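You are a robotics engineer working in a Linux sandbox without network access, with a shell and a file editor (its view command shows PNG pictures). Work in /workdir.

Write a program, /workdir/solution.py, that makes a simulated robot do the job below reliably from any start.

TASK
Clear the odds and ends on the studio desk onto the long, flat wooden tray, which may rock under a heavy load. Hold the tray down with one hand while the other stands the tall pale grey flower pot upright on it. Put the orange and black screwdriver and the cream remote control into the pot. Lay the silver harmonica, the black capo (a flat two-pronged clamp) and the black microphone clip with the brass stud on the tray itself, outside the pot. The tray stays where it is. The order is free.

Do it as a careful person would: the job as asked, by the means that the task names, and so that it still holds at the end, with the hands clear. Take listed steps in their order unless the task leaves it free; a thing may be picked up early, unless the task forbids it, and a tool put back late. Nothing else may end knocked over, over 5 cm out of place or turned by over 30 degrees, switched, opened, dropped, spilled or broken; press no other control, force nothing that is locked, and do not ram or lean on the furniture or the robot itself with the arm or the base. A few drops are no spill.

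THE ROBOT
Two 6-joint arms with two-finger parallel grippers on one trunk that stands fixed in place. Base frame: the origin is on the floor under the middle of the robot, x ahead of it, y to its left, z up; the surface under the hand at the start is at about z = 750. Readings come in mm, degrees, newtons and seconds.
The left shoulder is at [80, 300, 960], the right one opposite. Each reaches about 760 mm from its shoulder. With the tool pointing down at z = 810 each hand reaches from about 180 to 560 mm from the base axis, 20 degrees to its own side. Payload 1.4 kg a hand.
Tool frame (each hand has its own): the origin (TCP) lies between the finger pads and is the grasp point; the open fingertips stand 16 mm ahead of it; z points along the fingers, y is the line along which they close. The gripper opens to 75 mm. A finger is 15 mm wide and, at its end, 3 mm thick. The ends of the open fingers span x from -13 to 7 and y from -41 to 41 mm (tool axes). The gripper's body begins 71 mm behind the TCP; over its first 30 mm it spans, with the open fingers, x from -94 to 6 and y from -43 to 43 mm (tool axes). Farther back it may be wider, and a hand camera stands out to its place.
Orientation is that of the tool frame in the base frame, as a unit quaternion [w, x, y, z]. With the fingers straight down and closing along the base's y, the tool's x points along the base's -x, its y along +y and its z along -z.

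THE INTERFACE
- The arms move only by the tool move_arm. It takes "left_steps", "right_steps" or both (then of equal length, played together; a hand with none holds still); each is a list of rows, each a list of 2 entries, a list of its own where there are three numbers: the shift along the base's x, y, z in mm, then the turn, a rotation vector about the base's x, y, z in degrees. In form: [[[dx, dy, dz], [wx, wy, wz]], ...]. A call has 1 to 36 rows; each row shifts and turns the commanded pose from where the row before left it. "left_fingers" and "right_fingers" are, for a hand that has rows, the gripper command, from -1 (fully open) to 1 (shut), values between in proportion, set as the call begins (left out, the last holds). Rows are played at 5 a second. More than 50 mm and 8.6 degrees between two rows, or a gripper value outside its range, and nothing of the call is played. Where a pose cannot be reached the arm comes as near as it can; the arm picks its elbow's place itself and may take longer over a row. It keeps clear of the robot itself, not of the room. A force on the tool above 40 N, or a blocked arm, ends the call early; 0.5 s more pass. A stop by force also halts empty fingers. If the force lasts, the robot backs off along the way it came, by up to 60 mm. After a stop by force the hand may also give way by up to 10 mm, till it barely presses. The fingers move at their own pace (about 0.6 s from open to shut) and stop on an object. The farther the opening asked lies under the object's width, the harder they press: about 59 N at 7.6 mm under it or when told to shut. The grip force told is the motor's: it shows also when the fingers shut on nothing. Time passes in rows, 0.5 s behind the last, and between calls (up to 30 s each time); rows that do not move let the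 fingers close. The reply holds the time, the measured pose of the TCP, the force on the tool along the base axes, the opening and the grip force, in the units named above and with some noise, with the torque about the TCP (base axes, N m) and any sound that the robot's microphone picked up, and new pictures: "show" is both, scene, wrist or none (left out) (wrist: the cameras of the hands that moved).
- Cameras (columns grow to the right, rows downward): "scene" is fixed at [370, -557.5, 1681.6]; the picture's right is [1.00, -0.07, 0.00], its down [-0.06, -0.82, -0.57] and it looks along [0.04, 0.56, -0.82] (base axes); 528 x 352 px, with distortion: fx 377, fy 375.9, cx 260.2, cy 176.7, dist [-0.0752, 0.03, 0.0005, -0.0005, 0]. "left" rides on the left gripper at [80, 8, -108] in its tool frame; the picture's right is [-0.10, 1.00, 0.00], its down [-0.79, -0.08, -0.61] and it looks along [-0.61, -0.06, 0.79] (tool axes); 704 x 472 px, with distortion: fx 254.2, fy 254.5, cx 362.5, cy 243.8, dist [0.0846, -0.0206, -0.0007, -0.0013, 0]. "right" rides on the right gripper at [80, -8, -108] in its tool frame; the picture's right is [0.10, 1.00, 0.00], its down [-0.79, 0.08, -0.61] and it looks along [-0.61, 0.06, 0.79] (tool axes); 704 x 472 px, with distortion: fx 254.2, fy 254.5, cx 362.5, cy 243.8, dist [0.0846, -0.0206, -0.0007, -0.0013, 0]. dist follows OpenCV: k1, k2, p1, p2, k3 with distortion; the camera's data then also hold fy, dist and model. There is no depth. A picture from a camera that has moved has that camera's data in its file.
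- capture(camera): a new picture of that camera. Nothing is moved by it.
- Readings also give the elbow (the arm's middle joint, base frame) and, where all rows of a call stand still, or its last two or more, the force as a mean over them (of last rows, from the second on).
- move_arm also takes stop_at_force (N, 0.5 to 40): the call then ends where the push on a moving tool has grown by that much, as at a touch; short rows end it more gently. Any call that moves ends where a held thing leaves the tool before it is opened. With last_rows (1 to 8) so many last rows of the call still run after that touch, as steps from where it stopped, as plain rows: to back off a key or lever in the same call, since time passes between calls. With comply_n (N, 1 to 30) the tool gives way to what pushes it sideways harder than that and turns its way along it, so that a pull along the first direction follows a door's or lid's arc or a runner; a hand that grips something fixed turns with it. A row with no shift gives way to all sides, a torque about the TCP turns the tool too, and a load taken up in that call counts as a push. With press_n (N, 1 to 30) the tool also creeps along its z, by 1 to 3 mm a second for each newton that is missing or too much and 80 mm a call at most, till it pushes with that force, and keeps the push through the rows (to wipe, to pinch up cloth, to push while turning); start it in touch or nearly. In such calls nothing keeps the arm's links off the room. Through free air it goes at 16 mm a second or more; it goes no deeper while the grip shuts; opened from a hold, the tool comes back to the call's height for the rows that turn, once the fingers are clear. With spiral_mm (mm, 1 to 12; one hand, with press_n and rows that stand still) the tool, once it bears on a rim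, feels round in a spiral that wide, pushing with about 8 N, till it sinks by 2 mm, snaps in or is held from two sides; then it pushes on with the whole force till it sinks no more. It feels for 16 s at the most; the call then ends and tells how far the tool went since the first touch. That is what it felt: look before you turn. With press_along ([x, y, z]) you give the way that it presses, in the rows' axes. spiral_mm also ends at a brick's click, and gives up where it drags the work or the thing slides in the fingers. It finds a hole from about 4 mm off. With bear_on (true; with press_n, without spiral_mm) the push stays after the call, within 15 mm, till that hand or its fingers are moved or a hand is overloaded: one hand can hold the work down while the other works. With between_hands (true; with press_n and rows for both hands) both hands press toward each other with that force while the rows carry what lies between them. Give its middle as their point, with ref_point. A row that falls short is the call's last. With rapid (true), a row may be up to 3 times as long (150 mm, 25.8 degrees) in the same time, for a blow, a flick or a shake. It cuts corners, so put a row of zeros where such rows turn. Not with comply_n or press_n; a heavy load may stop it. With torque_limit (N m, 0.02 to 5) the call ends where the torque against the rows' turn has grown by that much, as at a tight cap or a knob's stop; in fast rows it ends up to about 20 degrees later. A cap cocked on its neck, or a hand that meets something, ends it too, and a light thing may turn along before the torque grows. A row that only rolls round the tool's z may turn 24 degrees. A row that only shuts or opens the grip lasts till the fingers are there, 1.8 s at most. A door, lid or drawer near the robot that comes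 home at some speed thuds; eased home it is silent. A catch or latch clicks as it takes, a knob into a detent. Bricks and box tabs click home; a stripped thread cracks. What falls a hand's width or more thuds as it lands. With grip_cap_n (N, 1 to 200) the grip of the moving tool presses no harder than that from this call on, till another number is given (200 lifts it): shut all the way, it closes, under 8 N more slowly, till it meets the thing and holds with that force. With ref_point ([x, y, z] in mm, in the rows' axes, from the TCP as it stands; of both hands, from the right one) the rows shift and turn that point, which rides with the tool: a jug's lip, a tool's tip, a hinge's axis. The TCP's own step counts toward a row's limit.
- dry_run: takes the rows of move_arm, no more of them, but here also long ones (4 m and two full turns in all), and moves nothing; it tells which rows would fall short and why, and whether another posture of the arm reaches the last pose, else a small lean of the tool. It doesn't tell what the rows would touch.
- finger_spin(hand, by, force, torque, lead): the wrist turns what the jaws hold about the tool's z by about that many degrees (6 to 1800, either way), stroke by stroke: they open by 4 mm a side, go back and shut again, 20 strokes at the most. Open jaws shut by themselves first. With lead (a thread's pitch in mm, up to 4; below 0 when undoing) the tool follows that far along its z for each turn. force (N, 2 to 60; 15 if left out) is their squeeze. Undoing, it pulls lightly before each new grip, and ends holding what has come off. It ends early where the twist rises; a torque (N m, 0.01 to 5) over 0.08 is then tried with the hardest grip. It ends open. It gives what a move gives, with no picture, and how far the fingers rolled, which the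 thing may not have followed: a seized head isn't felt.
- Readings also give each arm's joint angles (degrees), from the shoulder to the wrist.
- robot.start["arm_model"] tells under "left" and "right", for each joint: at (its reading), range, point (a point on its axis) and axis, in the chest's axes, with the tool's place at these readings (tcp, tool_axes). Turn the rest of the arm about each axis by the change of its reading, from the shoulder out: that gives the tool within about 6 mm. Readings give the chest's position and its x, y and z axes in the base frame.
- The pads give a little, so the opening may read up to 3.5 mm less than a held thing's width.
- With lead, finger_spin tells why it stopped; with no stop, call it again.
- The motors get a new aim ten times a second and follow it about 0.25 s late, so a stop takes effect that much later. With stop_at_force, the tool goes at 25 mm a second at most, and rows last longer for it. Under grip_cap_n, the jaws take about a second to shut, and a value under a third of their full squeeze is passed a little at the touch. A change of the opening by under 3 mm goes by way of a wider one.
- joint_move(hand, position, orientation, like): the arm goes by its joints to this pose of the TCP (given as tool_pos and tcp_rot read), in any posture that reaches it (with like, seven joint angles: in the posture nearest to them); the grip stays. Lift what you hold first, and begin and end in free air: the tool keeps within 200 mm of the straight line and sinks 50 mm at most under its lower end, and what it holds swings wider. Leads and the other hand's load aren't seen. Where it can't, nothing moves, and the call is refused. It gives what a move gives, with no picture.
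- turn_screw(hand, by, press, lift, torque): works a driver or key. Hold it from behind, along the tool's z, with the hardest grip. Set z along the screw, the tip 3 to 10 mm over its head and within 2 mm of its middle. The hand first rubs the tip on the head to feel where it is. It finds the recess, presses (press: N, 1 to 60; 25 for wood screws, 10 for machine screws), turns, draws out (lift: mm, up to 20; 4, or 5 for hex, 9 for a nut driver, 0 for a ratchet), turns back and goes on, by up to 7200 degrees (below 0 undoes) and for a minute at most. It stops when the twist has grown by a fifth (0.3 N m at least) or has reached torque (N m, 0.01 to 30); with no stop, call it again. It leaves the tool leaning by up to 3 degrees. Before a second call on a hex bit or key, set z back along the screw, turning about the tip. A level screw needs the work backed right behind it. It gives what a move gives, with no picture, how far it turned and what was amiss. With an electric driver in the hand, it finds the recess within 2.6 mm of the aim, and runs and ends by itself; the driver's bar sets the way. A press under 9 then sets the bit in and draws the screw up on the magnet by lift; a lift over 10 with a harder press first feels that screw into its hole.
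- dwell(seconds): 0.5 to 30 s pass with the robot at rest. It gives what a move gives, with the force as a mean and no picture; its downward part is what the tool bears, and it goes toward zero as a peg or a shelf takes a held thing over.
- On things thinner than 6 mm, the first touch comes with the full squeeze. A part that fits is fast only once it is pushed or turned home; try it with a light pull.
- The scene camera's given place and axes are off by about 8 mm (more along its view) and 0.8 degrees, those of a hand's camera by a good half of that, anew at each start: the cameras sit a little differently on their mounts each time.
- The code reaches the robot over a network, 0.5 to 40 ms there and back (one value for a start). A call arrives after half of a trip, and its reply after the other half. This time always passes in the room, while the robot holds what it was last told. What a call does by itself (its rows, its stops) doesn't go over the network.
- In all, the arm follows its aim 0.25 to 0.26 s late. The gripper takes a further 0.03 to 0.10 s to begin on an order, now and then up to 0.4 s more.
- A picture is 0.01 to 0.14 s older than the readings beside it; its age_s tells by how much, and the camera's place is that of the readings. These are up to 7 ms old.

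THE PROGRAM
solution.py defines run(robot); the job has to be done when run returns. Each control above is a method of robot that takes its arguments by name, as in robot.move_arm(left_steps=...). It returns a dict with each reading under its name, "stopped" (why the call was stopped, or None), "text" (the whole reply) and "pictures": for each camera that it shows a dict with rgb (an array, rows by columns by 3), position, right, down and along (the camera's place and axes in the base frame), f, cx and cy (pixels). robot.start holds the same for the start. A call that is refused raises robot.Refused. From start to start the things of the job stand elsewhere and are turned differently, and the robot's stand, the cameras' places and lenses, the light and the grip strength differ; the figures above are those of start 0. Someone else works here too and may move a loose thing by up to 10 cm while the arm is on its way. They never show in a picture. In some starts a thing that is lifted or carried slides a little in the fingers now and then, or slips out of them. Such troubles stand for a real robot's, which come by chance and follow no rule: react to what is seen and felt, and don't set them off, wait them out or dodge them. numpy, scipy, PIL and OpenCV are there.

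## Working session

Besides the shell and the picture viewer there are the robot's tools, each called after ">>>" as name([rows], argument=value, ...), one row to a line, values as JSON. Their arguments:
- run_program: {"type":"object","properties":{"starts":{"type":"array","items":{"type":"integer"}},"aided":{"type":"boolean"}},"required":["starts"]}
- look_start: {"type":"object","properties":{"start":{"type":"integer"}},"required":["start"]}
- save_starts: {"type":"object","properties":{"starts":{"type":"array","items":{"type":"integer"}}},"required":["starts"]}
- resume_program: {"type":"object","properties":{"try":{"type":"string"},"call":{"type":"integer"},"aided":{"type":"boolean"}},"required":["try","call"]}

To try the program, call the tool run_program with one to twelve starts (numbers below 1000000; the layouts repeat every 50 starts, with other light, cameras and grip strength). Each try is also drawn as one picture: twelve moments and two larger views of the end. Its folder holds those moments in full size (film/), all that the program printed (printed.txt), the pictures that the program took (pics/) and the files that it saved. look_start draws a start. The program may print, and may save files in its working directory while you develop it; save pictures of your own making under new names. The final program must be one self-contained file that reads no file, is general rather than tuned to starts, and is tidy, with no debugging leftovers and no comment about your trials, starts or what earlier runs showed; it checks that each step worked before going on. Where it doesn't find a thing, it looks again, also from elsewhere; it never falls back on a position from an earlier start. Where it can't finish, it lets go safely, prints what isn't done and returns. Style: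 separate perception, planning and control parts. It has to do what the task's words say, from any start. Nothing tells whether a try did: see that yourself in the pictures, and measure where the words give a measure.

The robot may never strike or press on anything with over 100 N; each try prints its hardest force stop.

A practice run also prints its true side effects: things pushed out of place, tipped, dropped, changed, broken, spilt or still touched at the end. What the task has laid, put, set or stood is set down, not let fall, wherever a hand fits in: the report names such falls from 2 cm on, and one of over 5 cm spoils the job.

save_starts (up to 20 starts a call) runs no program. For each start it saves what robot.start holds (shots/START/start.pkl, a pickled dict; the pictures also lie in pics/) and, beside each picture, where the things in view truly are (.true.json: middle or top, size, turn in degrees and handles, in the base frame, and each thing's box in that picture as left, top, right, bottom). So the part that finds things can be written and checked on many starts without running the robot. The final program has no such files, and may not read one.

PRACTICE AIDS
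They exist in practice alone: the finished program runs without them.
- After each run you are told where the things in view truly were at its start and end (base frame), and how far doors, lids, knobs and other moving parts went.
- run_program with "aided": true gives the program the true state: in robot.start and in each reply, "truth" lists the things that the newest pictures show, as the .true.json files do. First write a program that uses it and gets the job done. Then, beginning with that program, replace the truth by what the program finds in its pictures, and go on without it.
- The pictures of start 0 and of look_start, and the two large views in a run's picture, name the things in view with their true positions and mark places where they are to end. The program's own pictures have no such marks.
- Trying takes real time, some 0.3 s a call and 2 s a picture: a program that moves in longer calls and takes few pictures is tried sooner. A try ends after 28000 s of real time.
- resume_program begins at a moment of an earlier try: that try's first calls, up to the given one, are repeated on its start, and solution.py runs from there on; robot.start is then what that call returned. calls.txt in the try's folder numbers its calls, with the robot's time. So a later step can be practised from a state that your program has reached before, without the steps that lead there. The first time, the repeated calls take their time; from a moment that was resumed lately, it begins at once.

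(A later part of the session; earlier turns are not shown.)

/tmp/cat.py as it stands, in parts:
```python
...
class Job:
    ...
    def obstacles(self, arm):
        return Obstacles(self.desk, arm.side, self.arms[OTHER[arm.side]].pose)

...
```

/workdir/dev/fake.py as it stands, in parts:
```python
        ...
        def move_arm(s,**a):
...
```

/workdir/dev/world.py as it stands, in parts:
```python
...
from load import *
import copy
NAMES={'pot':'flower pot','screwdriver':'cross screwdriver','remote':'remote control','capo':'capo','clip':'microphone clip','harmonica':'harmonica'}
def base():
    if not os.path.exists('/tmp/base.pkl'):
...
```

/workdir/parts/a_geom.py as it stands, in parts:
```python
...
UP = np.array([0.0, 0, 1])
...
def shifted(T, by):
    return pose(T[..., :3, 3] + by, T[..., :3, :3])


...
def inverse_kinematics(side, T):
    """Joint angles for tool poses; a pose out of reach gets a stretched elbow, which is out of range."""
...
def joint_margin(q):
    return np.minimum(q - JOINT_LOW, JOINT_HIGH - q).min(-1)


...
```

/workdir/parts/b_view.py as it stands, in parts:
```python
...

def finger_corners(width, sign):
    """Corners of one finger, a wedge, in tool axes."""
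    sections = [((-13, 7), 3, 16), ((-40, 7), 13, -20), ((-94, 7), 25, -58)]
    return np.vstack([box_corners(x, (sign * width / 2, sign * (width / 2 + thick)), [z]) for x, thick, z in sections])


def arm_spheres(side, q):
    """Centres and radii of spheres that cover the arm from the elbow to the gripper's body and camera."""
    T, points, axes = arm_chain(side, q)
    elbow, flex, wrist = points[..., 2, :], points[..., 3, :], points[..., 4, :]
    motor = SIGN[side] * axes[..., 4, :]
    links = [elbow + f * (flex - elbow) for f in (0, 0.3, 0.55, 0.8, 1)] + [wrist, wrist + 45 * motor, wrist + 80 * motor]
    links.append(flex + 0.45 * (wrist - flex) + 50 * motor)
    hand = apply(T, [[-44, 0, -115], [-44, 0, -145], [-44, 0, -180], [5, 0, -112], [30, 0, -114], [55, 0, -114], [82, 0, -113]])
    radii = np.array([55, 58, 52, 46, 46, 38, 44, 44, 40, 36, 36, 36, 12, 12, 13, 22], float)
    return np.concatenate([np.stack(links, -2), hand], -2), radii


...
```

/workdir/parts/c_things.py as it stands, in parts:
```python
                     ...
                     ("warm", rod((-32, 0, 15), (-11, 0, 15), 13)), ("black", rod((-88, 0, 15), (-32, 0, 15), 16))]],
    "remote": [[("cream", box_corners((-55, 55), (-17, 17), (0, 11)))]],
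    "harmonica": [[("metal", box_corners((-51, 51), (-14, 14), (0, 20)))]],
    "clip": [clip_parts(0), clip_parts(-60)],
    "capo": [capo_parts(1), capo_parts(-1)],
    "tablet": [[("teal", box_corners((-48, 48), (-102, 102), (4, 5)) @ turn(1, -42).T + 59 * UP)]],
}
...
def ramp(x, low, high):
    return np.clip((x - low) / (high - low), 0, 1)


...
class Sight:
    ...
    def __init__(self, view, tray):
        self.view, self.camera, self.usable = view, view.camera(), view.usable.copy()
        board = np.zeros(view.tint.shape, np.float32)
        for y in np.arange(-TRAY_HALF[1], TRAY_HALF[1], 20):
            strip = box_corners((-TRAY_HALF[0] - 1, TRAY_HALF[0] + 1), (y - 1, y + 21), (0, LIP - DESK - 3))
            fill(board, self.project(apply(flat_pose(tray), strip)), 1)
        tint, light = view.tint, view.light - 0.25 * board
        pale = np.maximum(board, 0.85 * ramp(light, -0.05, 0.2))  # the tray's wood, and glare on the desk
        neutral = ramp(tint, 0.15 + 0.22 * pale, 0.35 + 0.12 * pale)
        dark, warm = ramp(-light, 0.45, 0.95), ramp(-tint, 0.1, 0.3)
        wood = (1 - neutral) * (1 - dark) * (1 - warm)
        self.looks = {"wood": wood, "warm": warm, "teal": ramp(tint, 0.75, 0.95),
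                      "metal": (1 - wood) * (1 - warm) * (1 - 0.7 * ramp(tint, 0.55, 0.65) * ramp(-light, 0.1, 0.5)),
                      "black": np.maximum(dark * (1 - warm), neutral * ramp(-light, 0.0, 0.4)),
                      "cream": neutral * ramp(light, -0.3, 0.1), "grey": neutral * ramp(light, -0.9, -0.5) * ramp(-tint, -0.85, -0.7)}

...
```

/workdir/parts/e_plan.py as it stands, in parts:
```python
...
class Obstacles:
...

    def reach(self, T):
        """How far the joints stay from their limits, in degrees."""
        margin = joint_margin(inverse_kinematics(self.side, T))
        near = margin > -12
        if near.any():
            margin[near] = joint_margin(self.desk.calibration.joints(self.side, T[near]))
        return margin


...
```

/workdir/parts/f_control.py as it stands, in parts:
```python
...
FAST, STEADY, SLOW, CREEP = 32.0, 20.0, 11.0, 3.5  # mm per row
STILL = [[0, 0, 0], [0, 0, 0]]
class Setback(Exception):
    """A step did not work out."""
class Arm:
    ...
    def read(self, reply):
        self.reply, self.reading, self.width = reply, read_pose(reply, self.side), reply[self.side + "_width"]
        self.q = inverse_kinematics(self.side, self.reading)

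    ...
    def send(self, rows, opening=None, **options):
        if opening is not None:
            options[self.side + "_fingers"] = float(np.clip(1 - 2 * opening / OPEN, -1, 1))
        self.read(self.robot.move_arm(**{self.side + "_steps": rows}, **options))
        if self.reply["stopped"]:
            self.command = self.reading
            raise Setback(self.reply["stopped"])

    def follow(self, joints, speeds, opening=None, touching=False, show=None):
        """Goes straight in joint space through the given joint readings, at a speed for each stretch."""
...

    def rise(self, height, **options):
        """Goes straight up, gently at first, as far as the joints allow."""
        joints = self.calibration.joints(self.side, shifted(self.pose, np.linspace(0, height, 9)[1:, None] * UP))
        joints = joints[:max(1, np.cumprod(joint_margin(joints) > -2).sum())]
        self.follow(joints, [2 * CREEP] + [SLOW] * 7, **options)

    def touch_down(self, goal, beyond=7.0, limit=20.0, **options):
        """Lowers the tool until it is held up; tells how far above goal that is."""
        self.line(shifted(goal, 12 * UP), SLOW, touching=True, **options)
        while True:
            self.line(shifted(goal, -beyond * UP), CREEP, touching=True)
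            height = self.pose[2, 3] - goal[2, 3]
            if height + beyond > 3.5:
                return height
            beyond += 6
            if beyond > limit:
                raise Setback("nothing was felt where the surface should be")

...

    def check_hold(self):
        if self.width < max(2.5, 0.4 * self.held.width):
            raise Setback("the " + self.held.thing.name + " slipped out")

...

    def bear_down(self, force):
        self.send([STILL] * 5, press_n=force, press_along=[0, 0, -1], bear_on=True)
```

```bash
cd /workdir && python - <<'E'
s=open('parts/a_geom.py').read()
open('parts/a_geom.py','w').write("import copy\n\n"+s)
s=open('parts/b_view.py').read()
a=s.index('def finger_corners');b=s.index('def arm_spheres');s=s[:a]+s[b:]
open('parts/b_view.py','w').write(s)

s=open('parts/f_control.py').read()
s=s.replace('''        self.read(self.robot.move_arm(**{self.side + "_steps": rows}, **options))
''','''        try:
            self.read(self.robot.move_arm(**{self.side + "_steps": rows}, **options))
        except self.robot.Refused as refusal:
            raise Setback(str(refusal)) from refusal
''')
a=s.index('    def rise(');b=s.index('    def touch_down(')
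s=s[:a]+'''    def rise(self, height, obstacles, **options):
        """Goes straight up, gently at first, as far as the joints and what is overhead allow."""
        poses = shifted(self.pose, np.linspace(0, height, 9)[:, None] * UP)
        joints, headroom = self.calibration.joints(self.side, poses), obstacles.headroom(poses)
        able = (joint_margin(joints) > -2) & (headroom > min(headroom[0] - 1, 0))
        self.follow(joints[1:1 + max(1, np.cumprod(able[1:]).sum())], [2 * CREEP] + [SLOW] * 7, **options)

'''+s[b:]
a=s.index('    def check_hold(');b=s.index('    def bear_down(')
s=s[:a]+'''    def holds(self):
        return self.held is not None and self.width > max(2.5, 0.4 * self.held.width)

    def check_hold(self):
        if not self.holds():
            raise Setback("the " + self.held.thing.name + " slipped out")

    def relax(self):
        """Takes the tension out of the arm once the load rests on something, so that the hand stays where it is."""
        if self.held is not None and self.held.thing.name == "pot":
            self.bias = self.free_bias
        self.held = None
        self.follow([self.q], [2 * CREEP], touching=True)

    def let_go(self, opening):
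        self.held = None
        self.send([STILL] * 4, opening=opening)

'''+s[b:]
open('parts/f_control.py','w').write(s)

s=open('parts/e_plan.py').read()
s=s.replace('''    def reach(self, T):''','''    def headroom(self, T):
        """The least gap between the arm and the other arm or the microphone."""
        centres, radii = arm_spheres(self.side, inverse_kinematics(self.side, T))
        return (np.linalg.norm(centres[..., None, :] - self.centres, axis=-1) - self.radii - radii[:, None]).min((-1, -2))

    def reach(self, T):''')
open('parts/e_plan.py','w').write(s)

s=open('parts/c_things.py').read()
s=s.replace("(1 - 0.7 * ramp(tint, 0.55, 0.65) * ramp(-light, 0.1, 0.5))","(1 - 0.7 * ramp(tint, 0.55, 0.65) * ramp(-light, 0.1, 0.5)) * (1 - 0.4 * dark)")
a=s.index('    "remote": [[');b=s.index('    "harmonica": [[');c=s.index('    "clip": [clip');d=s.index('    "tablet"')
s=s[:a]+s[c:d]+s[b:c]+s[a:b]+s[d:]
open('parts/c_things.py','w').write(s)
E
dev/build.sh; cd dev; export OMP_NUM_THREADS=1 OPENBLAS_NUM_THREADS=1; python bench.py; python fake.py 1 39 25 36 2
```

```text
1597 solution.py
011s23 pot 0.77/0.51 e 3 ( 480 -325) scr 0.71/0.39 e 3 ( 584   35) cli 0.78/0.43 e 1 ( 533  333) cap 0.86/0.49 e 0 ( 550  323) har 0.64/0.82 e 4 ( 377 -306) rem 0.76/0.27 e 1 ( 531  271)
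011s36 pot 0.70/0.54 e 4 ( 473 -296) scr 0.68/0.42 e 4 ( 544  267) cli 0.68/0.36 e 5 ( 576  -29) cap 0.73/0.41 e 2 ( 529  317) har 0.73/0.86 e 2 ( 380 -313) rem 0.82/0.47 e 3 ( 558 -243)
011s39 pot 0.78/0.52 e 1 ( 504 -298) scr 0.63/0.37 e 3 ( 495  219) cli 0.80/0.46 e 1 ( 592  -18) cap 0.86/0.53 e 0 ( 566  367) har 0.71/0.83 e 3 ( 400 -334) rem 0.81/0.47 e 1 ( 429  339)
011s4  pot 0.68/0.52 e 3 ( 439 -325) scr 0.66/0.34 e 4 ( 362 -532) cli 0.70/0.42 e 3 ( 573  -26) cap 0.83/0.47 e 0 ( 535  331) har 0.74/0.81 e 0 ( 397 -305) rem 0.80/0.22 e 1 ( 414  241)
011s44 pot 0.76/0.47 e 1 ( 488 -309) scr 0.77/0.49 e 2 ( 653  275) cli 0.75/0.43 e 3 ( 526  331) cap 0.86/0.48 e 0 ( 531  324) har 0.77/0.91 e 1 ( 390 -361) rem 0.87/0.12 e 1 ( 441  260)
011s9  pot 0.77/0.55 e 2 ( 484 -315) scr 0.79/0.33 e 2 ( 436  264) cli 0.84/0.44 e 0 ( 566  -35) cap 0.85/0.51 e 0 ( 622  312) har 0.78/0.78 e 3 ( 380 -313) rem 0.89/0.12 e 1 ( 576   94)
013s5  pot 0.79/0.49 e 1 ( 469 -337) scr 0.75/0.33 e 5 ( 577   15) cli 0.82/0.45 e 0 ( 525  333) cap 0.83/0.48 e 2 ( 619  310) har 0.77/0.90 e 3 ( 378 -393) rem 0.88/0.12 e 1 ( 382  253)
014s1  pot 0.72/0.50 e 6 ( 476 -323) scr 0.68/0.33 e 4 ( 552  248) cli 0.78/0.32 e 2 ( 571  -61) cap 0.60/0.48 e 4 ( 356  286) har 0.67/0.82 e 1 ( 374 -297) rem 0.75/0.50 e 1 ( 592  213)
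014s3  pot 0.76/0.53 e 0 ( 473 -334) scr 0.67/0.34 e 5 ( 519  232) cli 0.78/0.44 e 1 ( 567  -39) cap 0.80/0.47 e 1 ( 646  347) har 0.75/0.89 e 2 ( 387 -306) rem 0.89/0.34 e 1 ( 389  246)
014s4  pot 0.69/0.51 e 4 ( 438 -325) scr 0.67/0.33 e 4 ( 578   24) cli 0.71/0.42 e 3 ( 574  -24) cap 0.84/0.46 e 0 ( 536  332) har 0.74/0.80 e 0 ( 396 -305) rem 0.79/0.12 e 1 ( 588  145)
014s9  pot 0.77/0.54 e 2 ( 484 -321) scr 0.79/0.33 e 3 ( 433  264) cli 0.84/0.43 e 0 ( 572  -36) cap 0.85/0.50 e 0 ( 621  312) har 0.78/0.78 e 5 ( 380 -313) rem 0.89/0.42 e 1 ( 399  316)
25 57s harmonica -110.0 left 2.3 w28 o58 skew0 [334 224 769 y-90 l12 t4] 1.8s | clip -110.0 left 2.2 w55 o75 skew0 [405 206 766 y-81 l6 t0] 0.7s | capo -110.0 right 1.2 w9 o30 skew0 [505 -111 770 y79 l6 t-16] 0.7s | pot -110.0 right 1.9 w9 o52 skew0 [570 -289 915 y0 l42 t0] 1.0s | remote -110.0 right 2.3 w34 o48 skew0 [340 -351 766 y75 l0 t0] 27.8s | screwdriver -110.0 left 2.7 w32 o58 skew0 [529 122 770 y90 l-6 t-8] 2.3s | All is done.
39 78s clip -110.0 left 2.2 w55 o75 skew0 [520 286 765 y-93 l-6 t0] 0.5s | capo -110.0 left 0.8 w9 o32 skew0 [602 -18 772 y79 l-6 t-24] 0.5s | harmonica -110.0 left 2.8 w28 o58 skew0 [435 323 766 y-90 l0 t0] 2.6s | pot -110.0 right 1.4 w9 o52 skew0 [640 -57 915 y25 l48 t0] 1.1s | remote -110.0 right 2.6 w34 o60 skew0 [412 -275 771 y111 l12 t-8] 6.8s | screwdriver -110.0 left 2.1 w32 o58 skew0 [630 159 776 y-86 l6 t20] 3.3s | All is done.
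36 31s harmonica -110.0 left 2.8 w28 o58 skew0 [435 223 766 y-90 l0 t0] 1.9s | clip -110.0 left 1.6 w52 o75 skew-10 [641 216 776 y-111 l-6 t16] 0.7s | capo -110.0 right 0.9 w9 o30 skew0 [604 -112 772 y79 l12 t-20] 0.7s | pot -110.0 right 1.7 w9 o52 skew0 [658 -287 915 y-10 l42 t0] 0.8s | remote -110.0 right 3.0 w34 o60 skew0 [435 -327 767 y90 l12 t0] 4.8s | screwdriver -110.0 left 2.5 w32 o58 skew0 [628 122 773 y90 l-6 t-16] 2.6s | All is done.
2 38s harmonica -110.0 left 2.5 w28 o58 skew0 [348 309 771 y6 l11 t8] 1.3s | clip -110.0 left 2.6 w52 o75 skew0 [460 313 766 y-91 l0 t0] 1.0s | capo -110.0 left 1.3 w43 o66 skew12 [525 10 769 y-78 l29 t4] 0.7s | pot -110.0 right 1.8 w9 o52 skew0 [540 -57 915 y25 l42 t0] 1.0s | remote -110.0 right 3.0 w34 o60 skew0 [321 -334 764 y99 l-18 t0] 8.2s | screwdriver -110.0 left 2.7 w32 o58 skew0 [529 221 770 y90 l0 t-8] 2.4s | All is done.
```

```bash
cd /workdir && ls parts dev runs && wc -l parts/*.py && cat parts/a_geom.py parts/b_view.py
```

```text
dev:
bench.py
build.sh
cache.py
common.py
crops.py
e1.py
e2.py
edge0.py
edge1.py
edge2.py
edge3.py
fake.py
fitg.py
fr.py
harness.py
ik.py
kin.py
load.py
logs.py
lst.py
m2.py
mont.py
rebuild.py
replay.py
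rim0.py
sfm0.py
sfm1.py
show.py
t1.py
t2.py
t3.py
t4.py
t5.py
t6.py
t7.py
tcal.py
tclose.py
tclut.py
tg.py
tips.py
tseq.py
tth.py
world.py

parts:
a_geom.py
b_view.py
c_things.py
d_desk.py
e_plan.py
f_control.py
g_task.py
x_ctrl0.py
x_exp1.py
x_exp2.py
x_exp3.py
x_log.py

runs:
004_start5
005_start9
006_start5
007_start5
008_start5
009_start5
010_start5
011_start23
011_start36
011_start39
011_start4
011_start44
011_start9
012_start5
013_start5
014_start1
014_start3
014_start4
014_start9
  120 parts/a_geom.py
  354 parts/b_view.py
  227 parts/c_things.py
   92 parts/d_desk.py
  365 parts/e_plan.py
  131 parts/f_control.py
  248 parts/g_task.py
   40 parts/x_ctrl0.py
   42 parts/x_exp1.py
   27 parts/x_exp2.py
   14 parts/x_exp3.py
   60 parts/x_log.py
 1720 total
import copy

import cv2
import numpy as np
from scipy.ndimage import gaussian_filter1d
from scipy.sparse.csgraph import dijkstra
from scipy.spatial.transform import Rotation

# =============================================================================
# Geometry: poses are 4 x 4 matrices in the base frame, in mm and degrees
# =============================================================================

DESK = 750.0
SIGN = {"left": 1, "right": -1}
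OTHER = {"left": "right", "right": "left"}
JOINT_LOW = np.array([-140.0, -80, 30, -84, 8, -114])
JOINT_HIGH = np.array([165.0, 110, 168, 84, 172, 114])
UPPER_ARM, FOREARM, FOREARM_BEND = 264.0, np.hypot(60, 245), np.arctan2(60, 245)
WRIST_LINK, WRIST_TO_TCP = 74.0, np.array([44.0, 0, 166.2])
UP = np.array([0.0, 0, 1])


def turn(axis, degrees):
    """Rotation matrices about the x (0), y (1) or z (2) axis."""
    a = np.radians(np.asarray(degrees, float))
    i, j = (axis + 1) % 3, (axis + 2) % 3
    R = np.zeros(a.shape + (3, 3))
    R[..., axis, axis] = 1
    R[..., i, i] = R[..., j, j] = np.cos(a)
    R[..., j, i], R[..., i, j] = np.sin(a), -np.sin(a)
    return R


def from_rotvec(degrees):
    degrees = np.array(degrees, float)
    return Rotation.from_rotvec(degrees.reshape(-1, 3), degrees=True).as_matrix().reshape(degrees.shape + (3,))


def to_rotvec(R):
    return Rotation.from_matrix(R.reshape(-1, 3, 3)).as_rotvec(degrees=True).reshape(R.shape[:-1])


def pose(position, R=np.eye(3)):
    position = np.asarray(position, float)
    T = np.zeros(np.broadcast_shapes(position.shape[:-1], R.shape[:-2]) + (4, 4))
    T[..., :3, :3], T[..., :3, 3], T[..., 3, 3] = R, position, 1
    return T


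def apply(T, points):
    return np.asarray(points, float) @ np.swapaxes(T[..., :3, :3], -1, -2) + T[..., None, :3, 3]


def shifted(T, by):
    return pose(T[..., :3, 3] + by, T[..., :3, :3])


def nudged(T, twist):
    """The pose shifted by twist[:3] and turned about its own origin by twist[3:]."""
    return pose(T[..., :3, 3] + twist[..., :3], from_rotvec(twist[..., 3:]) @ T[..., :3, :3])


def twist_between(A, B):
    return np.concatenate([B[..., :3, 3] - A[..., :3, 3], to_rotvec(B[..., :3, :3] @ np.swapaxes(A[..., :3, :3], -1, -2))], -1)


def tool_axes(yaw, lean=0.0, tilt=0.0):
    """Fingers down, leant about their closing line, tilted across it and turned about the vertical."""
    return turn(2, yaw) @ turn(0, tilt) @ turn(1, -np.asarray(lean, float)) @ np.diag([-1.0, 1, -1])


def inverse_kinematics(side, T):
    """Joint angles for tool poses; a pose out of reach gets a stretched elbow, which is out of range."""
    s, R = SIGN[side], T[..., :3, :3]
    wrist = T[..., :3, 3] - R @ WRIST_TO_TCP - [60, 300 * s, 960]
    swing = np.degrees(np.arctan2(wrist[..., 1], wrist[..., 0]))
    R = turn(2, -swing) @ R
    pitch = np.arctan2(R[..., 0, 2], R[..., 2, 2]) % (2 * np.pi)
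    out = np.hypot(wrist[..., 0], wrist[..., 1]) - 20 - WRIST_LINK * np.sin(pitch)
    up = wrist[..., 2] - WRIST_LINK * np.cos(pitch)
    bend = np.arccos(np.clip((out ** 2 + up ** 2 - UPPER_ARM ** 2 - FOREARM ** 2) / (2 * UPPER_ARM * FOREARM), -1, 1))
    shoulder = np.arctan2(out, up) - np.arctan2(FOREARM * np.sin(bend), UPPER_ARM + FOREARM * np.cos(bend))
    elbow = bend + FOREARM_BEND
    return np.degrees(np.stack([-s * np.radians(swing), shoulder, elbow, pitch - shoulder - elbow,
                                np.pi / 2 + s * np.arcsin(np.clip(R[..., 1, 2], -1, 1)),
                                -s * np.arctan2(R[..., 1, 0], R[..., 1, 1])], -1))


def joint_margin(q):
    return np.minimum(q - JOINT_LOW, JOINT_HIGH - q).min(-1)


def arm_chain(side, q):
    """The tool's pose, and a point and the direction of each joint's axis."""
    s, q = SIGN[side], np.asarray(q, float)
    base = turn(2, -s * q[..., 0])
    upper = base @ turn(1, q[..., 1])
    fore = upper @ turn(1, q[..., 2])
    link = fore @ turn(1, q[..., 3])
    hand = link @ turn(0, s * (90 - q[..., 4]))
    tool = hand @ turn(2, -s * q[..., 5])
    foot = np.broadcast_to([60.0, 300 * s, 960], q.shape[:-1] + (3,))
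    shoulder = foot + base[..., 0] * 20
    elbow = shoulder + upper[..., 2] * UPPER_ARM
    flex = elbow + fore @ [-60.0, 0, 245]
    wrist = flex + link[..., 2] * WRIST_LINK
    points = np.stack([foot, shoulder, elbow, flex, wrist, wrist], -2)
    axes = np.stack([-s * base[..., 2], base[..., 1], base[..., 1], base[..., 1], -s * link[..., 0], -s * tool[..., 2]], -2)
    return pose(wrist + tool @ WRIST_TO_TCP, tool), points, axes


def forward_kinematics(side, q):
    return arm_chain(side, q)[0]


def straight_line(A, B, step=10.0):
    """Poses from A to B, both included, at most step mm and half as many degrees apart."""
    twist = twist_between(A, B)
    n = int(max(np.linalg.norm(twist[:3]), 2 * np.linalg.norm(twist[3:])) / step) + 1
    return nudged(A, np.linspace(0, 1, n + 1)[:, None] * twist)


def box_corners(x, y, z):
    return np.array([[a, b, c] for a in x for b in y for c in z], float)


def arm_spheres(side, q):
    """Centres and radii of spheres that cover the arm from the elbow to the gripper's body and camera."""
    T, points, axes = arm_chain(side, q)
    elbow, flex, wrist = points[..., 2, :], points[..., 3, :], points[..., 4, :]
    motor = SIGN[side] * axes[..., 4, :]
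    links = [elbow + f * (flex - elbow) for f in (0, 0.3, 0.55, 0.8, 1)] + [wrist, wrist + 45 * motor, wrist + 80 * motor]
    links.append(flex + 0.45 * (wrist - flex) + 50 * motor)
    hand = apply(T, [[-44, 0, -115], [-44, 0, -145], [-44, 0, -180], [5, 0, -112], [30, 0, -114], [55, 0, -114], [82, 0, -113]])
    radii = np.array([55, 58, 52, 46, 46, 38, 44, 44, 40, 36, 36, 36, 12, 12, 13, 22], float)
    return np.concatenate([np.stack(links, -2), hand], -2), radii


def read_pose(reply, side):
    w, x, y, z = reply[side + "_tcp_rot"]
    return pose(reply[side + "_tool_pos"], Rotation.from_quat([x, y, z, w]).as_matrix())


# =============================================================================
# Perception: pictures, and the calibration of the hands on the tray's edges
# =============================================================================

TRAY_HALF = np.array([75.6, 220.0])
BOARD, LIP, LIP_WIDTH = DESK + 8, DESK + 14.5, 22.0
DESK_THICKNESS = 23.0
TRAY_TINT = 0.3


def flat_pose(place, z=DESK):
    """The pose of (x, y, yaw) on a level surface."""
    place = np.asarray(place, float)
    return pose(np.concatenate([place[..., :2], np.full(place.shape[:-1] + (1,), z)], -1), turn(2, place[..., 2]))


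def grid(xs, ys, z=0.0):
    x, y = np.meshgrid(xs, ys, indexing="ij")
    return np.stack([x, y, np.full(x.shape, z)], -1)


def bell(x, width):
    return np.exp(-0.5 * (x / width) ** 2)


class View:
    """One picture of a hand camera.

    tint is log(blue / red) above that of the desk's wood and light is log(brightness) above the
    wood's; shadows hardly change the tint. error is the twist from the hand's reading to its true pose.
    """

    def __init__(self, reply, side):
        self.side, self.lens = side, reply["pictures"][side]
        self.reading, self.width = read_pose(reply, side), reply[side + "_width"]
        self.q = inverse_kinematics(side, self.reading)
        axes = np.array([self.lens["right"], self.lens["down"], self.lens["along"]]).T
        self.given_mount = np.linalg.inv(self.reading) @ pose(self.lens["position"], Rotation.from_matrix(axes).as_matrix())
        self.mount, self.error, self.own_error = self.given_mount, np.zeros(6), np.zeros(6)
        colour = np.log(cv2.GaussianBlur(self.lens["rgb"].astype(np.float32), (0, 0), 0.8) + 6)
        self.tint, self.light = colour[..., 2] - colour[..., 0], colour[..., 1].copy()
        self.other_arm = OTHER[side], read_pose(reply, OTHER[side])
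        self.edges = None
        self.mask_robot()

    def camera(self, error=None):
        return nudged(self.reading, self.error if error is None else error) @ self.mount

    def project(self, points, camera=None):
        """Pixels of points; those behind or far beside the camera land outside the picture."""
        camera, lens = self.camera() if camera is None else camera, self.lens
        local = (points - camera[..., None, :3, 3]) @ camera[..., :3, :3]
        depth = np.maximum(local[..., 2], np.hypot(local[..., 0], local[..., 1]) / 2.2 + 1e-6)
        x, y = local[..., 0] / depth, local[..., 1] / depth
        k1, k2, p1, p2 = lens["dist"][:4]
        r = x * x + y * y
        radial = 1 + k1 * r + k2 * r * r
        return np.stack([lens["cx"] + lens["f"] * (x * radial + 2 * p1 * x * y + p2 * (r + 2 * x * x)),
                         lens["cy"] + lens["fy"] * (y * radial + 2 * p2 * x * y + p1 * (r + 2 * y * y))], -1)

    @staticmethod
    def sample(image, pixels):
        pixels = np.atleast_2d(pixels).astype(np.float32)
        flat = pixels.reshape(-1, pixels.shape[-2], 2)
        return cv2.remap(image, flat, None, cv2.INTER_LINEAR).reshape(pixels.shape[:-1])

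    def mask_robot(self):
        """usable is 0 where the hand's own gripper or the other arm is in the way."""
        self.usable = np.ones(self.tint.shape, np.float32)
        w = self.width / 2
        parts = [np.array([[9, s * (w - 2), 19], [9, s * (w + 5), 19], [-16, s * (w - 2), 16], [-60, s * (w - 3), -20], [10, s * (w + 18), -25],
                           [10, s * (w + 29), -60], [10, s * (w - 3), -60], [-94, s * (w - 3), -60], [10, s * (w + 25), -76]]) for s in (-1, 1)]
        parts.append(box_corners((14, -90), (-52, 52), (-62, -130)))
        for part in parts:
            cv2.fillConvexPoly(self.usable, cv2.convexHull(self.project(part, self.mount).astype(np.int32)), 0)
        self.usable[:4] = 0
        side, T = self.other_arm
        centres, radii = arm_spheres(side, inverse_kinematics(side, T))
        centres = np.vstack([centres, apply(T, [[-5, 0, -10], [-40, 0, -65]])])
        camera = self.camera()
        for centre, radius in zip(centres, np.r_[radii, 45, 75] + 12):
            if (centre - camera[:3, 3]) @ camera[:3, 2] > 0.3 * np.linalg.norm(centre - camera[:3, 3]):
                cv2.fillConvexPoly(self.usable, cv2.convexHull(self.project(centre + radius * BALL).astype(np.int32)), 0)


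BALL = box_corners((-1, 0, 1), (-1, 0, 1), (-1, 0, 1))
BALL = BALL / np.maximum(np.linalg.norm(BALL, axis=1, keepdims=True), 1)


def fingertip_apex(brightness, guess):
    """The pixel of a fingertip's point against a bright ground, or None."""
    x, y = np.round(guess).astype(int)
    patch = brightness[y - 22:y + 26, x - 30:x + 31].astype(float)
    ground, finger = np.median(patch[:6]), np.percentile(patch, 5)
    if finger > 0.65 * ground:
        return None
    cover = np.clip((0.8 * ground - patch) / (0.8 * ground - 1.1 * finger), 0, 1)
    _, labels, stats, _ = cv2.connectedComponentsWithStats((cover > 0.5).astype(np.uint8))
    cover = cover * cv2.dilate((labels == 1 + np.argmax(stats[1:, 4])).astype(np.uint8), np.ones((5, 5), np.uint8))
    widths = cover.sum(1)
    k = int(np.argmax(widths > 2.5))
    if not 2 <= k <= 38 or widths[k + 2] > 10 or not 8 < widths[k + 8] < 17:
        return None
    row = k - (widths[k] - 2.5) / (widths[k] - widths[k - 1])
    return np.array([x - 30 + (cover[k:k + 2] @ np.arange(61)).sum() / cover[k:k + 2].sum(), y - 22 + row])


def camera_mount(views):
    """Where the camera truly sits on the hand, from where its pictures show the open fingertips."""
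    first = views[0]
    images = [v.lens["rgb"][..., 0] for v in views if abs(v.width - first.width) < 1]
    images += [np.maximum(a, b) for i, a in enumerate(images) for b in images[:i]]
    tips, seen = [], []
    for sign in (-1, 1):
        tip = np.array([[5, sign * (first.width / 2 + 2.4), 16.5]])
        found = [fingertip_apex(image, first.project(tip, first.given_mount)[0]) for image in images]
        found = [pixel for pixel in found if pixel is not None]
        if found:
            tips.append(tip[0])
            seen.append(np.median(found, 0))
    shift = np.zeros(3)
    for _ in range(3 if tips else 0):
        trials = shifted(np.stack([first.given_mount] * 4), shift + np.vstack([np.zeros(3), np.eye(3)]))
        misses = (first.project(np.array(tips), trials) - seen).reshape(4, -1)
        J = (misses[1:] - misses[0]).T
        shift -= np.linalg.solve(J.T @ J + 0.03 * np.eye(3), J.T @ misses[0] + 0.03 * shift)
    return shifted(first.given_mount, shift)


def error_basis(side, q):
    """How unknown offsets of the arm's joints, its stand and its tool move the tool, each by its usual size: 6 x 15."""
    T, points, axes = arm_chain(side, q)
    tcp, R = T[..., None, :3, 3], T[..., :3, :3]
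    unit, none = np.broadcast_to(np.eye(3), R.shape), np.zeros(R.shape)
    shifts = [np.radians(np.cross(axes, tcp - points)), np.radians(np.cross(unit, tcp - points[..., :1, :])), unit, none]
    turns = [axes, unit, none, np.swapaxes(R, -1, -2)]
    sizes = np.array([0.7, 0.7, 1, 2.5, 2.5, 2.5] + [0.6] * 3 + [12] * 3 + [0.6] * 3)
    return np.swapaxes(np.concatenate([np.concatenate(shifts, -2), np.concatenate(turns, -2)], -1), -1, -2) * sizes


class Calibration:
    """Estimates the tray's place, the desk's front edge and both arms' errors from all pictures so far."""

    OFFSETS = 15
    SCENE_SPREAD = np.array([100.0, 100, 20, 100])
    VIEW_SPREAD = np.array([1.4, 1.4, 1.4, 0.22, 0.22, 0.22])

    def __init__(self, views):
        self.views, self.lip_side = list(views), -1
        self.offsets = {side: np.zeros(self.OFFSETS) for side in SIGN}
        self.mounts, self.wood_tint, places = {}, {}, []
        for side in SIGN:
            own = [v for v in views if v.side == side]
            self.mounts[side] = camera_mount(own)
            self.wood_tint[side] = np.median([np.percentile(self.desk_samples(v, v.tint), 15) for v in own])
            for view in own:
                self.prepare(view)
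            places.append(self.first_fix(own))
        self.scene = np.append(np.mean(places, 0), 0.0)
        self.scene[3] = self.scene[0] - TRAY_HALF[0] - 27
        for side, place in zip(SIGN, places):
            for view in views:
                if view.side == side:
                    true_pose = flat_pose(self.tray) @ np.linalg.inv(flat_pose(place)) @ nudged(view.reading, view.error)
                    view.error = twist_between(view.reading, true_pose)
        self.refine(self.views, (16, 12, 8), with_desk=False)
        self.find_lip()
        self.find_desk_edge()
        self.refine(self.views, (8, 5, 3, 3))

    @property
    def tray(self):
        return self.scene[:3]

    @staticmethod
    def desk_samples(view, image):
        pixels = view.project(grid(np.arange(350, 640, 8.0), np.arange(-500, 400, 8.0), DESK))
        return view.sample(image, pixels)[view.sample(view.usable, pixels) > 0.9]

    def prepare(self, view):
        view.mount, view.error = self.mounts[view.side], self.error(view.side, view.q)
        view.mask_robot()
        view.tint -= self.wood_tint[view.side]
        tint, light = self.desk_samples(view, view.tint), self.desk_samples(view, view.light)
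        wood = (tint > -0.1) & (tint < TRAY_TINT + 0.05)
        view.light -= np.median((light - tint)[wood]) if wood.sum() > 30 else np.percentile(view.light, 75)

    def first_fix(self, views):
        """Fits the tray's patch in one arm's pictures with a common error, from no knowledge of its place."""
        inside = grid(np.array([-65, -35, 0, 35, 65]), np.linspace(-210, 210, 15), BOARD - DESK).reshape(-1, 3)
        around = np.vstack([grid([-87, 87], np.linspace(-220, 220, 22)).reshape(-1, 3), grid(np.linspace(-70, 70, 8), [-232, 232]).reshape(-1, 3)])
        maps = []
        for view in views:
            lit = (view.light > -0.7) * view.usable
            tray, desk = bell(view.tint - TRAY_TINT, 0.08) * lit, bell(view.tint, 0.1) * lit
            maps.append([cv2.GaussianBlur(m.astype(np.float32), (0, 0), 2.5) for m in (tray - 0.4 * view.usable, desk - tray)])
        random, scale = np.random.default_rng(0), np.array([50, 50, 5, 5, 2.5, 2.5])
        mean, cov = np.array([450.0, -10, 0, 0, 0, 0]), np.diag(scale ** 2)
        for _ in range(22):
            trials = random.multivariate_normal(mean, cov, 400)
            errors, T = np.c_[np.zeros((400, 2)), trials[:, 3:], np.zeros(400)], flat_pose(trials[:, :3])
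            score = -0.3 * ((trials[:, 3:] / scale[3:]) ** 2).sum(1)
            for view, (tray, edge) in zip(views, maps):
                camera = view.camera(errors)
                score += view.sample(tray, view.project(apply(T, inside), camera)).sum(1)
                score += view.sample(edge, view.project(apply(T, around), camera)).sum(1)
            best = trials[np.argsort(-score)[:40]]
            mean, cov = best.mean(0), 0.35 * cov + 0.8 * np.cov(best.T)
        for view in views:
            view.error = np.r_[0, 0, mean[3:], 0]
        return mean[:3]

    def outline(self, scene, eye):
        """Points on the tray's and the desk's edges as seen from eye, and the direction across each edge."""
        T = flat_pose(scene[:3], 0.0)
        local_eye = (eye - T[:3, 3]) @ T[:3, :3]
        long, short = np.arange(-210, 211, 7.0), np.arange(-45, 71, 5.0) * -self.lip_side
        points, inward = [], []
        for sign in (-1, 1):
            top = LIP if sign == self.lip_side else BOARD
            height = top if sign * local_eye[0] < TRAY_HALF[0] else top - 3.5
            points += [grid([sign * TRAY_HALF[0]], long, height)[0], grid(short, [sign * TRAY_HALF[1]], BOARD)[:, 0]]
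            inward += [np.tile([-sign, 0, 0], (len(long), 1)), np.tile([0, -sign, 0], (len(short), 1))]
        points, inward = apply(T, np.vstack(points)), np.vstack(inward) @ T[:3, :3].T
        front = grid([scene[3]], np.arange(-500, 501, 10.0), DESK if eye[0] > scene[3] else DESK - DESK_THICKNESS)[0]
        is_desk = np.r_[np.zeros(len(points), bool), np.ones(len(front), bool)]
        return np.vstack([points, front]), np.vstack([inward, np.tile([-1, 0, 0], (len(front), 1))]), is_desk

    def measure(self, view, reach, with_desk):
        """Looks for the edges within reach pixels; keeps what they tell as normal equations."""
        eye = view.camera()[:3, 3]
        points, across, is_desk = self.outline(self.scene, eye)
        pixels = view.project(points)
        along = view.project(points + np.cross(across, UP)) - pixels
        along /= np.linalg.norm(along, axis=1, keepdims=True) + 1e-9
        normal = along[:, ::-1] * [-1, 1]
        normal *= np.sign(((view.project(points + across) - pixels) * normal).sum(1))[:, None]
        steps = np.arange(-reach - 4, reach + 4.1, 0.5)
        line = pixels[:, None] + steps[:, None] * normal[:, None]
        profile = np.mean([view.sample(view.tint, line + k * along[:, None]) for k in (-2, 0, 2)], 0)
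        before, after = np.roll(profile, 7, 1), np.roll(profile, -7, 1)
        plausible = (before < 0.2) & (after > 0.17) & ((after < 0.42) | is_desk[:, None]) & (abs(steps) <= reach)
        slope = gaussian_filter1d(profile, 2.0, axis=1, order=1) * 2
        rows = np.arange(len(points))
        k = np.clip(np.argmax(slope * plausible, 1), 1, len(steps) - 2)
        a, b, c = slope[rows, k - 1], slope[rows, k], slope[rows, k + 1]
        found = pixels + normal * (steps[k] + 0.25 * np.clip((a - c) / np.minimum(a - 2 * b + c, -1e-9), -2, 2))[:, None]
        good = plausible[rows, k] & (b > 0.025) & (b >= np.maximum(a, c)) & (view.sample(view.usable, found) > 0.9)
        good &= ~is_desk | (with_desk and abs(eye[0] - self.scene[3]) > 8)
        state = np.r_[view.error, self.scene]

        def misses(x):
            return ((view.project(self.outline(x[6:], eye)[0][good], view.camera(x[:6])) - found[good]) * normal[good]).sum(1)

        miss = misses(state)
        J = np.array([misses(state + 0.01 * d) - miss for d in np.eye(10)]).T * 100
        weight = 1 / (1 + (5 * miss / reach) ** 2) / (4 * max(0.4, reach / 8) ** 2)
        view.edges = J.T @ (weight[:, None] * J), J.T @ (weight * (J @ state - miss))

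    def solve(self):
        k, n = self.OFFSETS, len(self.views)
        size = 4 + 2 * k + 6 * n
        A, b, maps = np.eye(size), np.zeros(size), []
        known = np.r_[np.zeros(6), self.scene]
        for i, view in enumerate(self.views):
            M, first = np.zeros((10, size)), 4 + k * (view.side == "right")
            M[6:, :4] = np.diag(self.SCENE_SPREAD)
            M[:6, first:first + k] = error_basis(view.side, view.q)
            M[:6, 4 + 2 * k + 6 * i:][:, :6] = np.diag(self.VIEW_SPREAD)
            H, g = view.edges
            A += M.T @ H @ M
            b += M.T @ (g - H @ known)
            maps.append(M)
        for M in maps[:2]:  # the readings of the first two pictures tie down the frame's x and y
            A += M[:2].T @ M[:2]
        x = np.linalg.solve(A, b)
        self.scene = self.scene + self.SCENE_SPREAD * x[:4]
        self.offsets = {"left": x[4:4 + k], "right": x[4 + k:4 + 2 * k]}
        for view, M, own in zip(self.views, maps, x[4 + 2 * k:].reshape(n, 6)):
            view.error, view.own_error = M[:6] @ x, own * self.VIEW_SPREAD

    def refine(self, views, reaches, with_desk=True):
        for reach in reaches:
            for view in views:
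                self.measure(view, reach, with_desk)
            self.solve()

    def row_means(self, points_for, image_of):
        """The mean of an image's values along each row of a grid of points, over all views."""
        total = count = 0
        for view in self.views:
            pixels = view.project(points_for(view))
            usable = view.sample(view.usable, pixels)
            total, count = total + usable * view.sample(image_of(view), pixels), count + usable
        return total.sum(1) / (count.sum(1) + 1e-6)

    def find_lip(self):
        """The foot of the tray's lip shows as a dark line."""
        darkness = []
        for sign in (-1, 1):
            band = grid(sign * (TRAY_HALF[0] - np.arange(10.0, 36)), np.arange(-190, 191, 5.0), BOARD - DESK + 3)
            light = self.row_means(lambda v: apply(flat_pose(self.tray), band), lambda v: v.light)
            darkness.append(np.median(light) - light.min())
        self.lip_side = -1 if darkness[0] > darkness[1] else 1

    def find_desk_edge(self):
        """The desk begins where the wood does; a camera in front of it sees its face as well."""
        xs = self.tray[0] - TRAY_HALF[0] + np.arange(-130.0, 0)
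        band = grid(xs, self.tray[1] + np.arange(-400, 401, 10.0), DESK)
        wood = self.row_means(lambda v: band - DESK_THICKNESS * UP * (band[..., :1] > v.camera()[0, 3]),
                              lambda v: (v.tint < 0.2).astype(np.float32))
        self.scene[3] = xs[np.argmin(np.cumsum(wood - 0.5))]

    def add(self, view):
        self.prepare(view)
        self.views.append(view)
        self.refine([view], (14, 9, 5, 3))

    def error(self, side, q):
        """The twist from the reading to the true pose, with what pictures from near postures showed besides."""
        near = [v for v in self.views if v.side == side]
        weights = bell(np.linalg.norm(np.array([v.q for v in near]) - q[..., None, :], axis=-1), 18)
        besides = weights @ np.array([v.own_error for v in near]) / (weights.sum(-1, keepdims=True) + 0.2)
        return error_basis(side, q) @ self.offsets[side] + besides

    def joints(self, side, T):
        """The joint readings at which the tool truly has these poses."""
        q = inverse_kinematics(side, T)
        for _ in range(2):
            q = inverse_kinematics(side, nudged(T, -self.error(side, q)))
        return q
```

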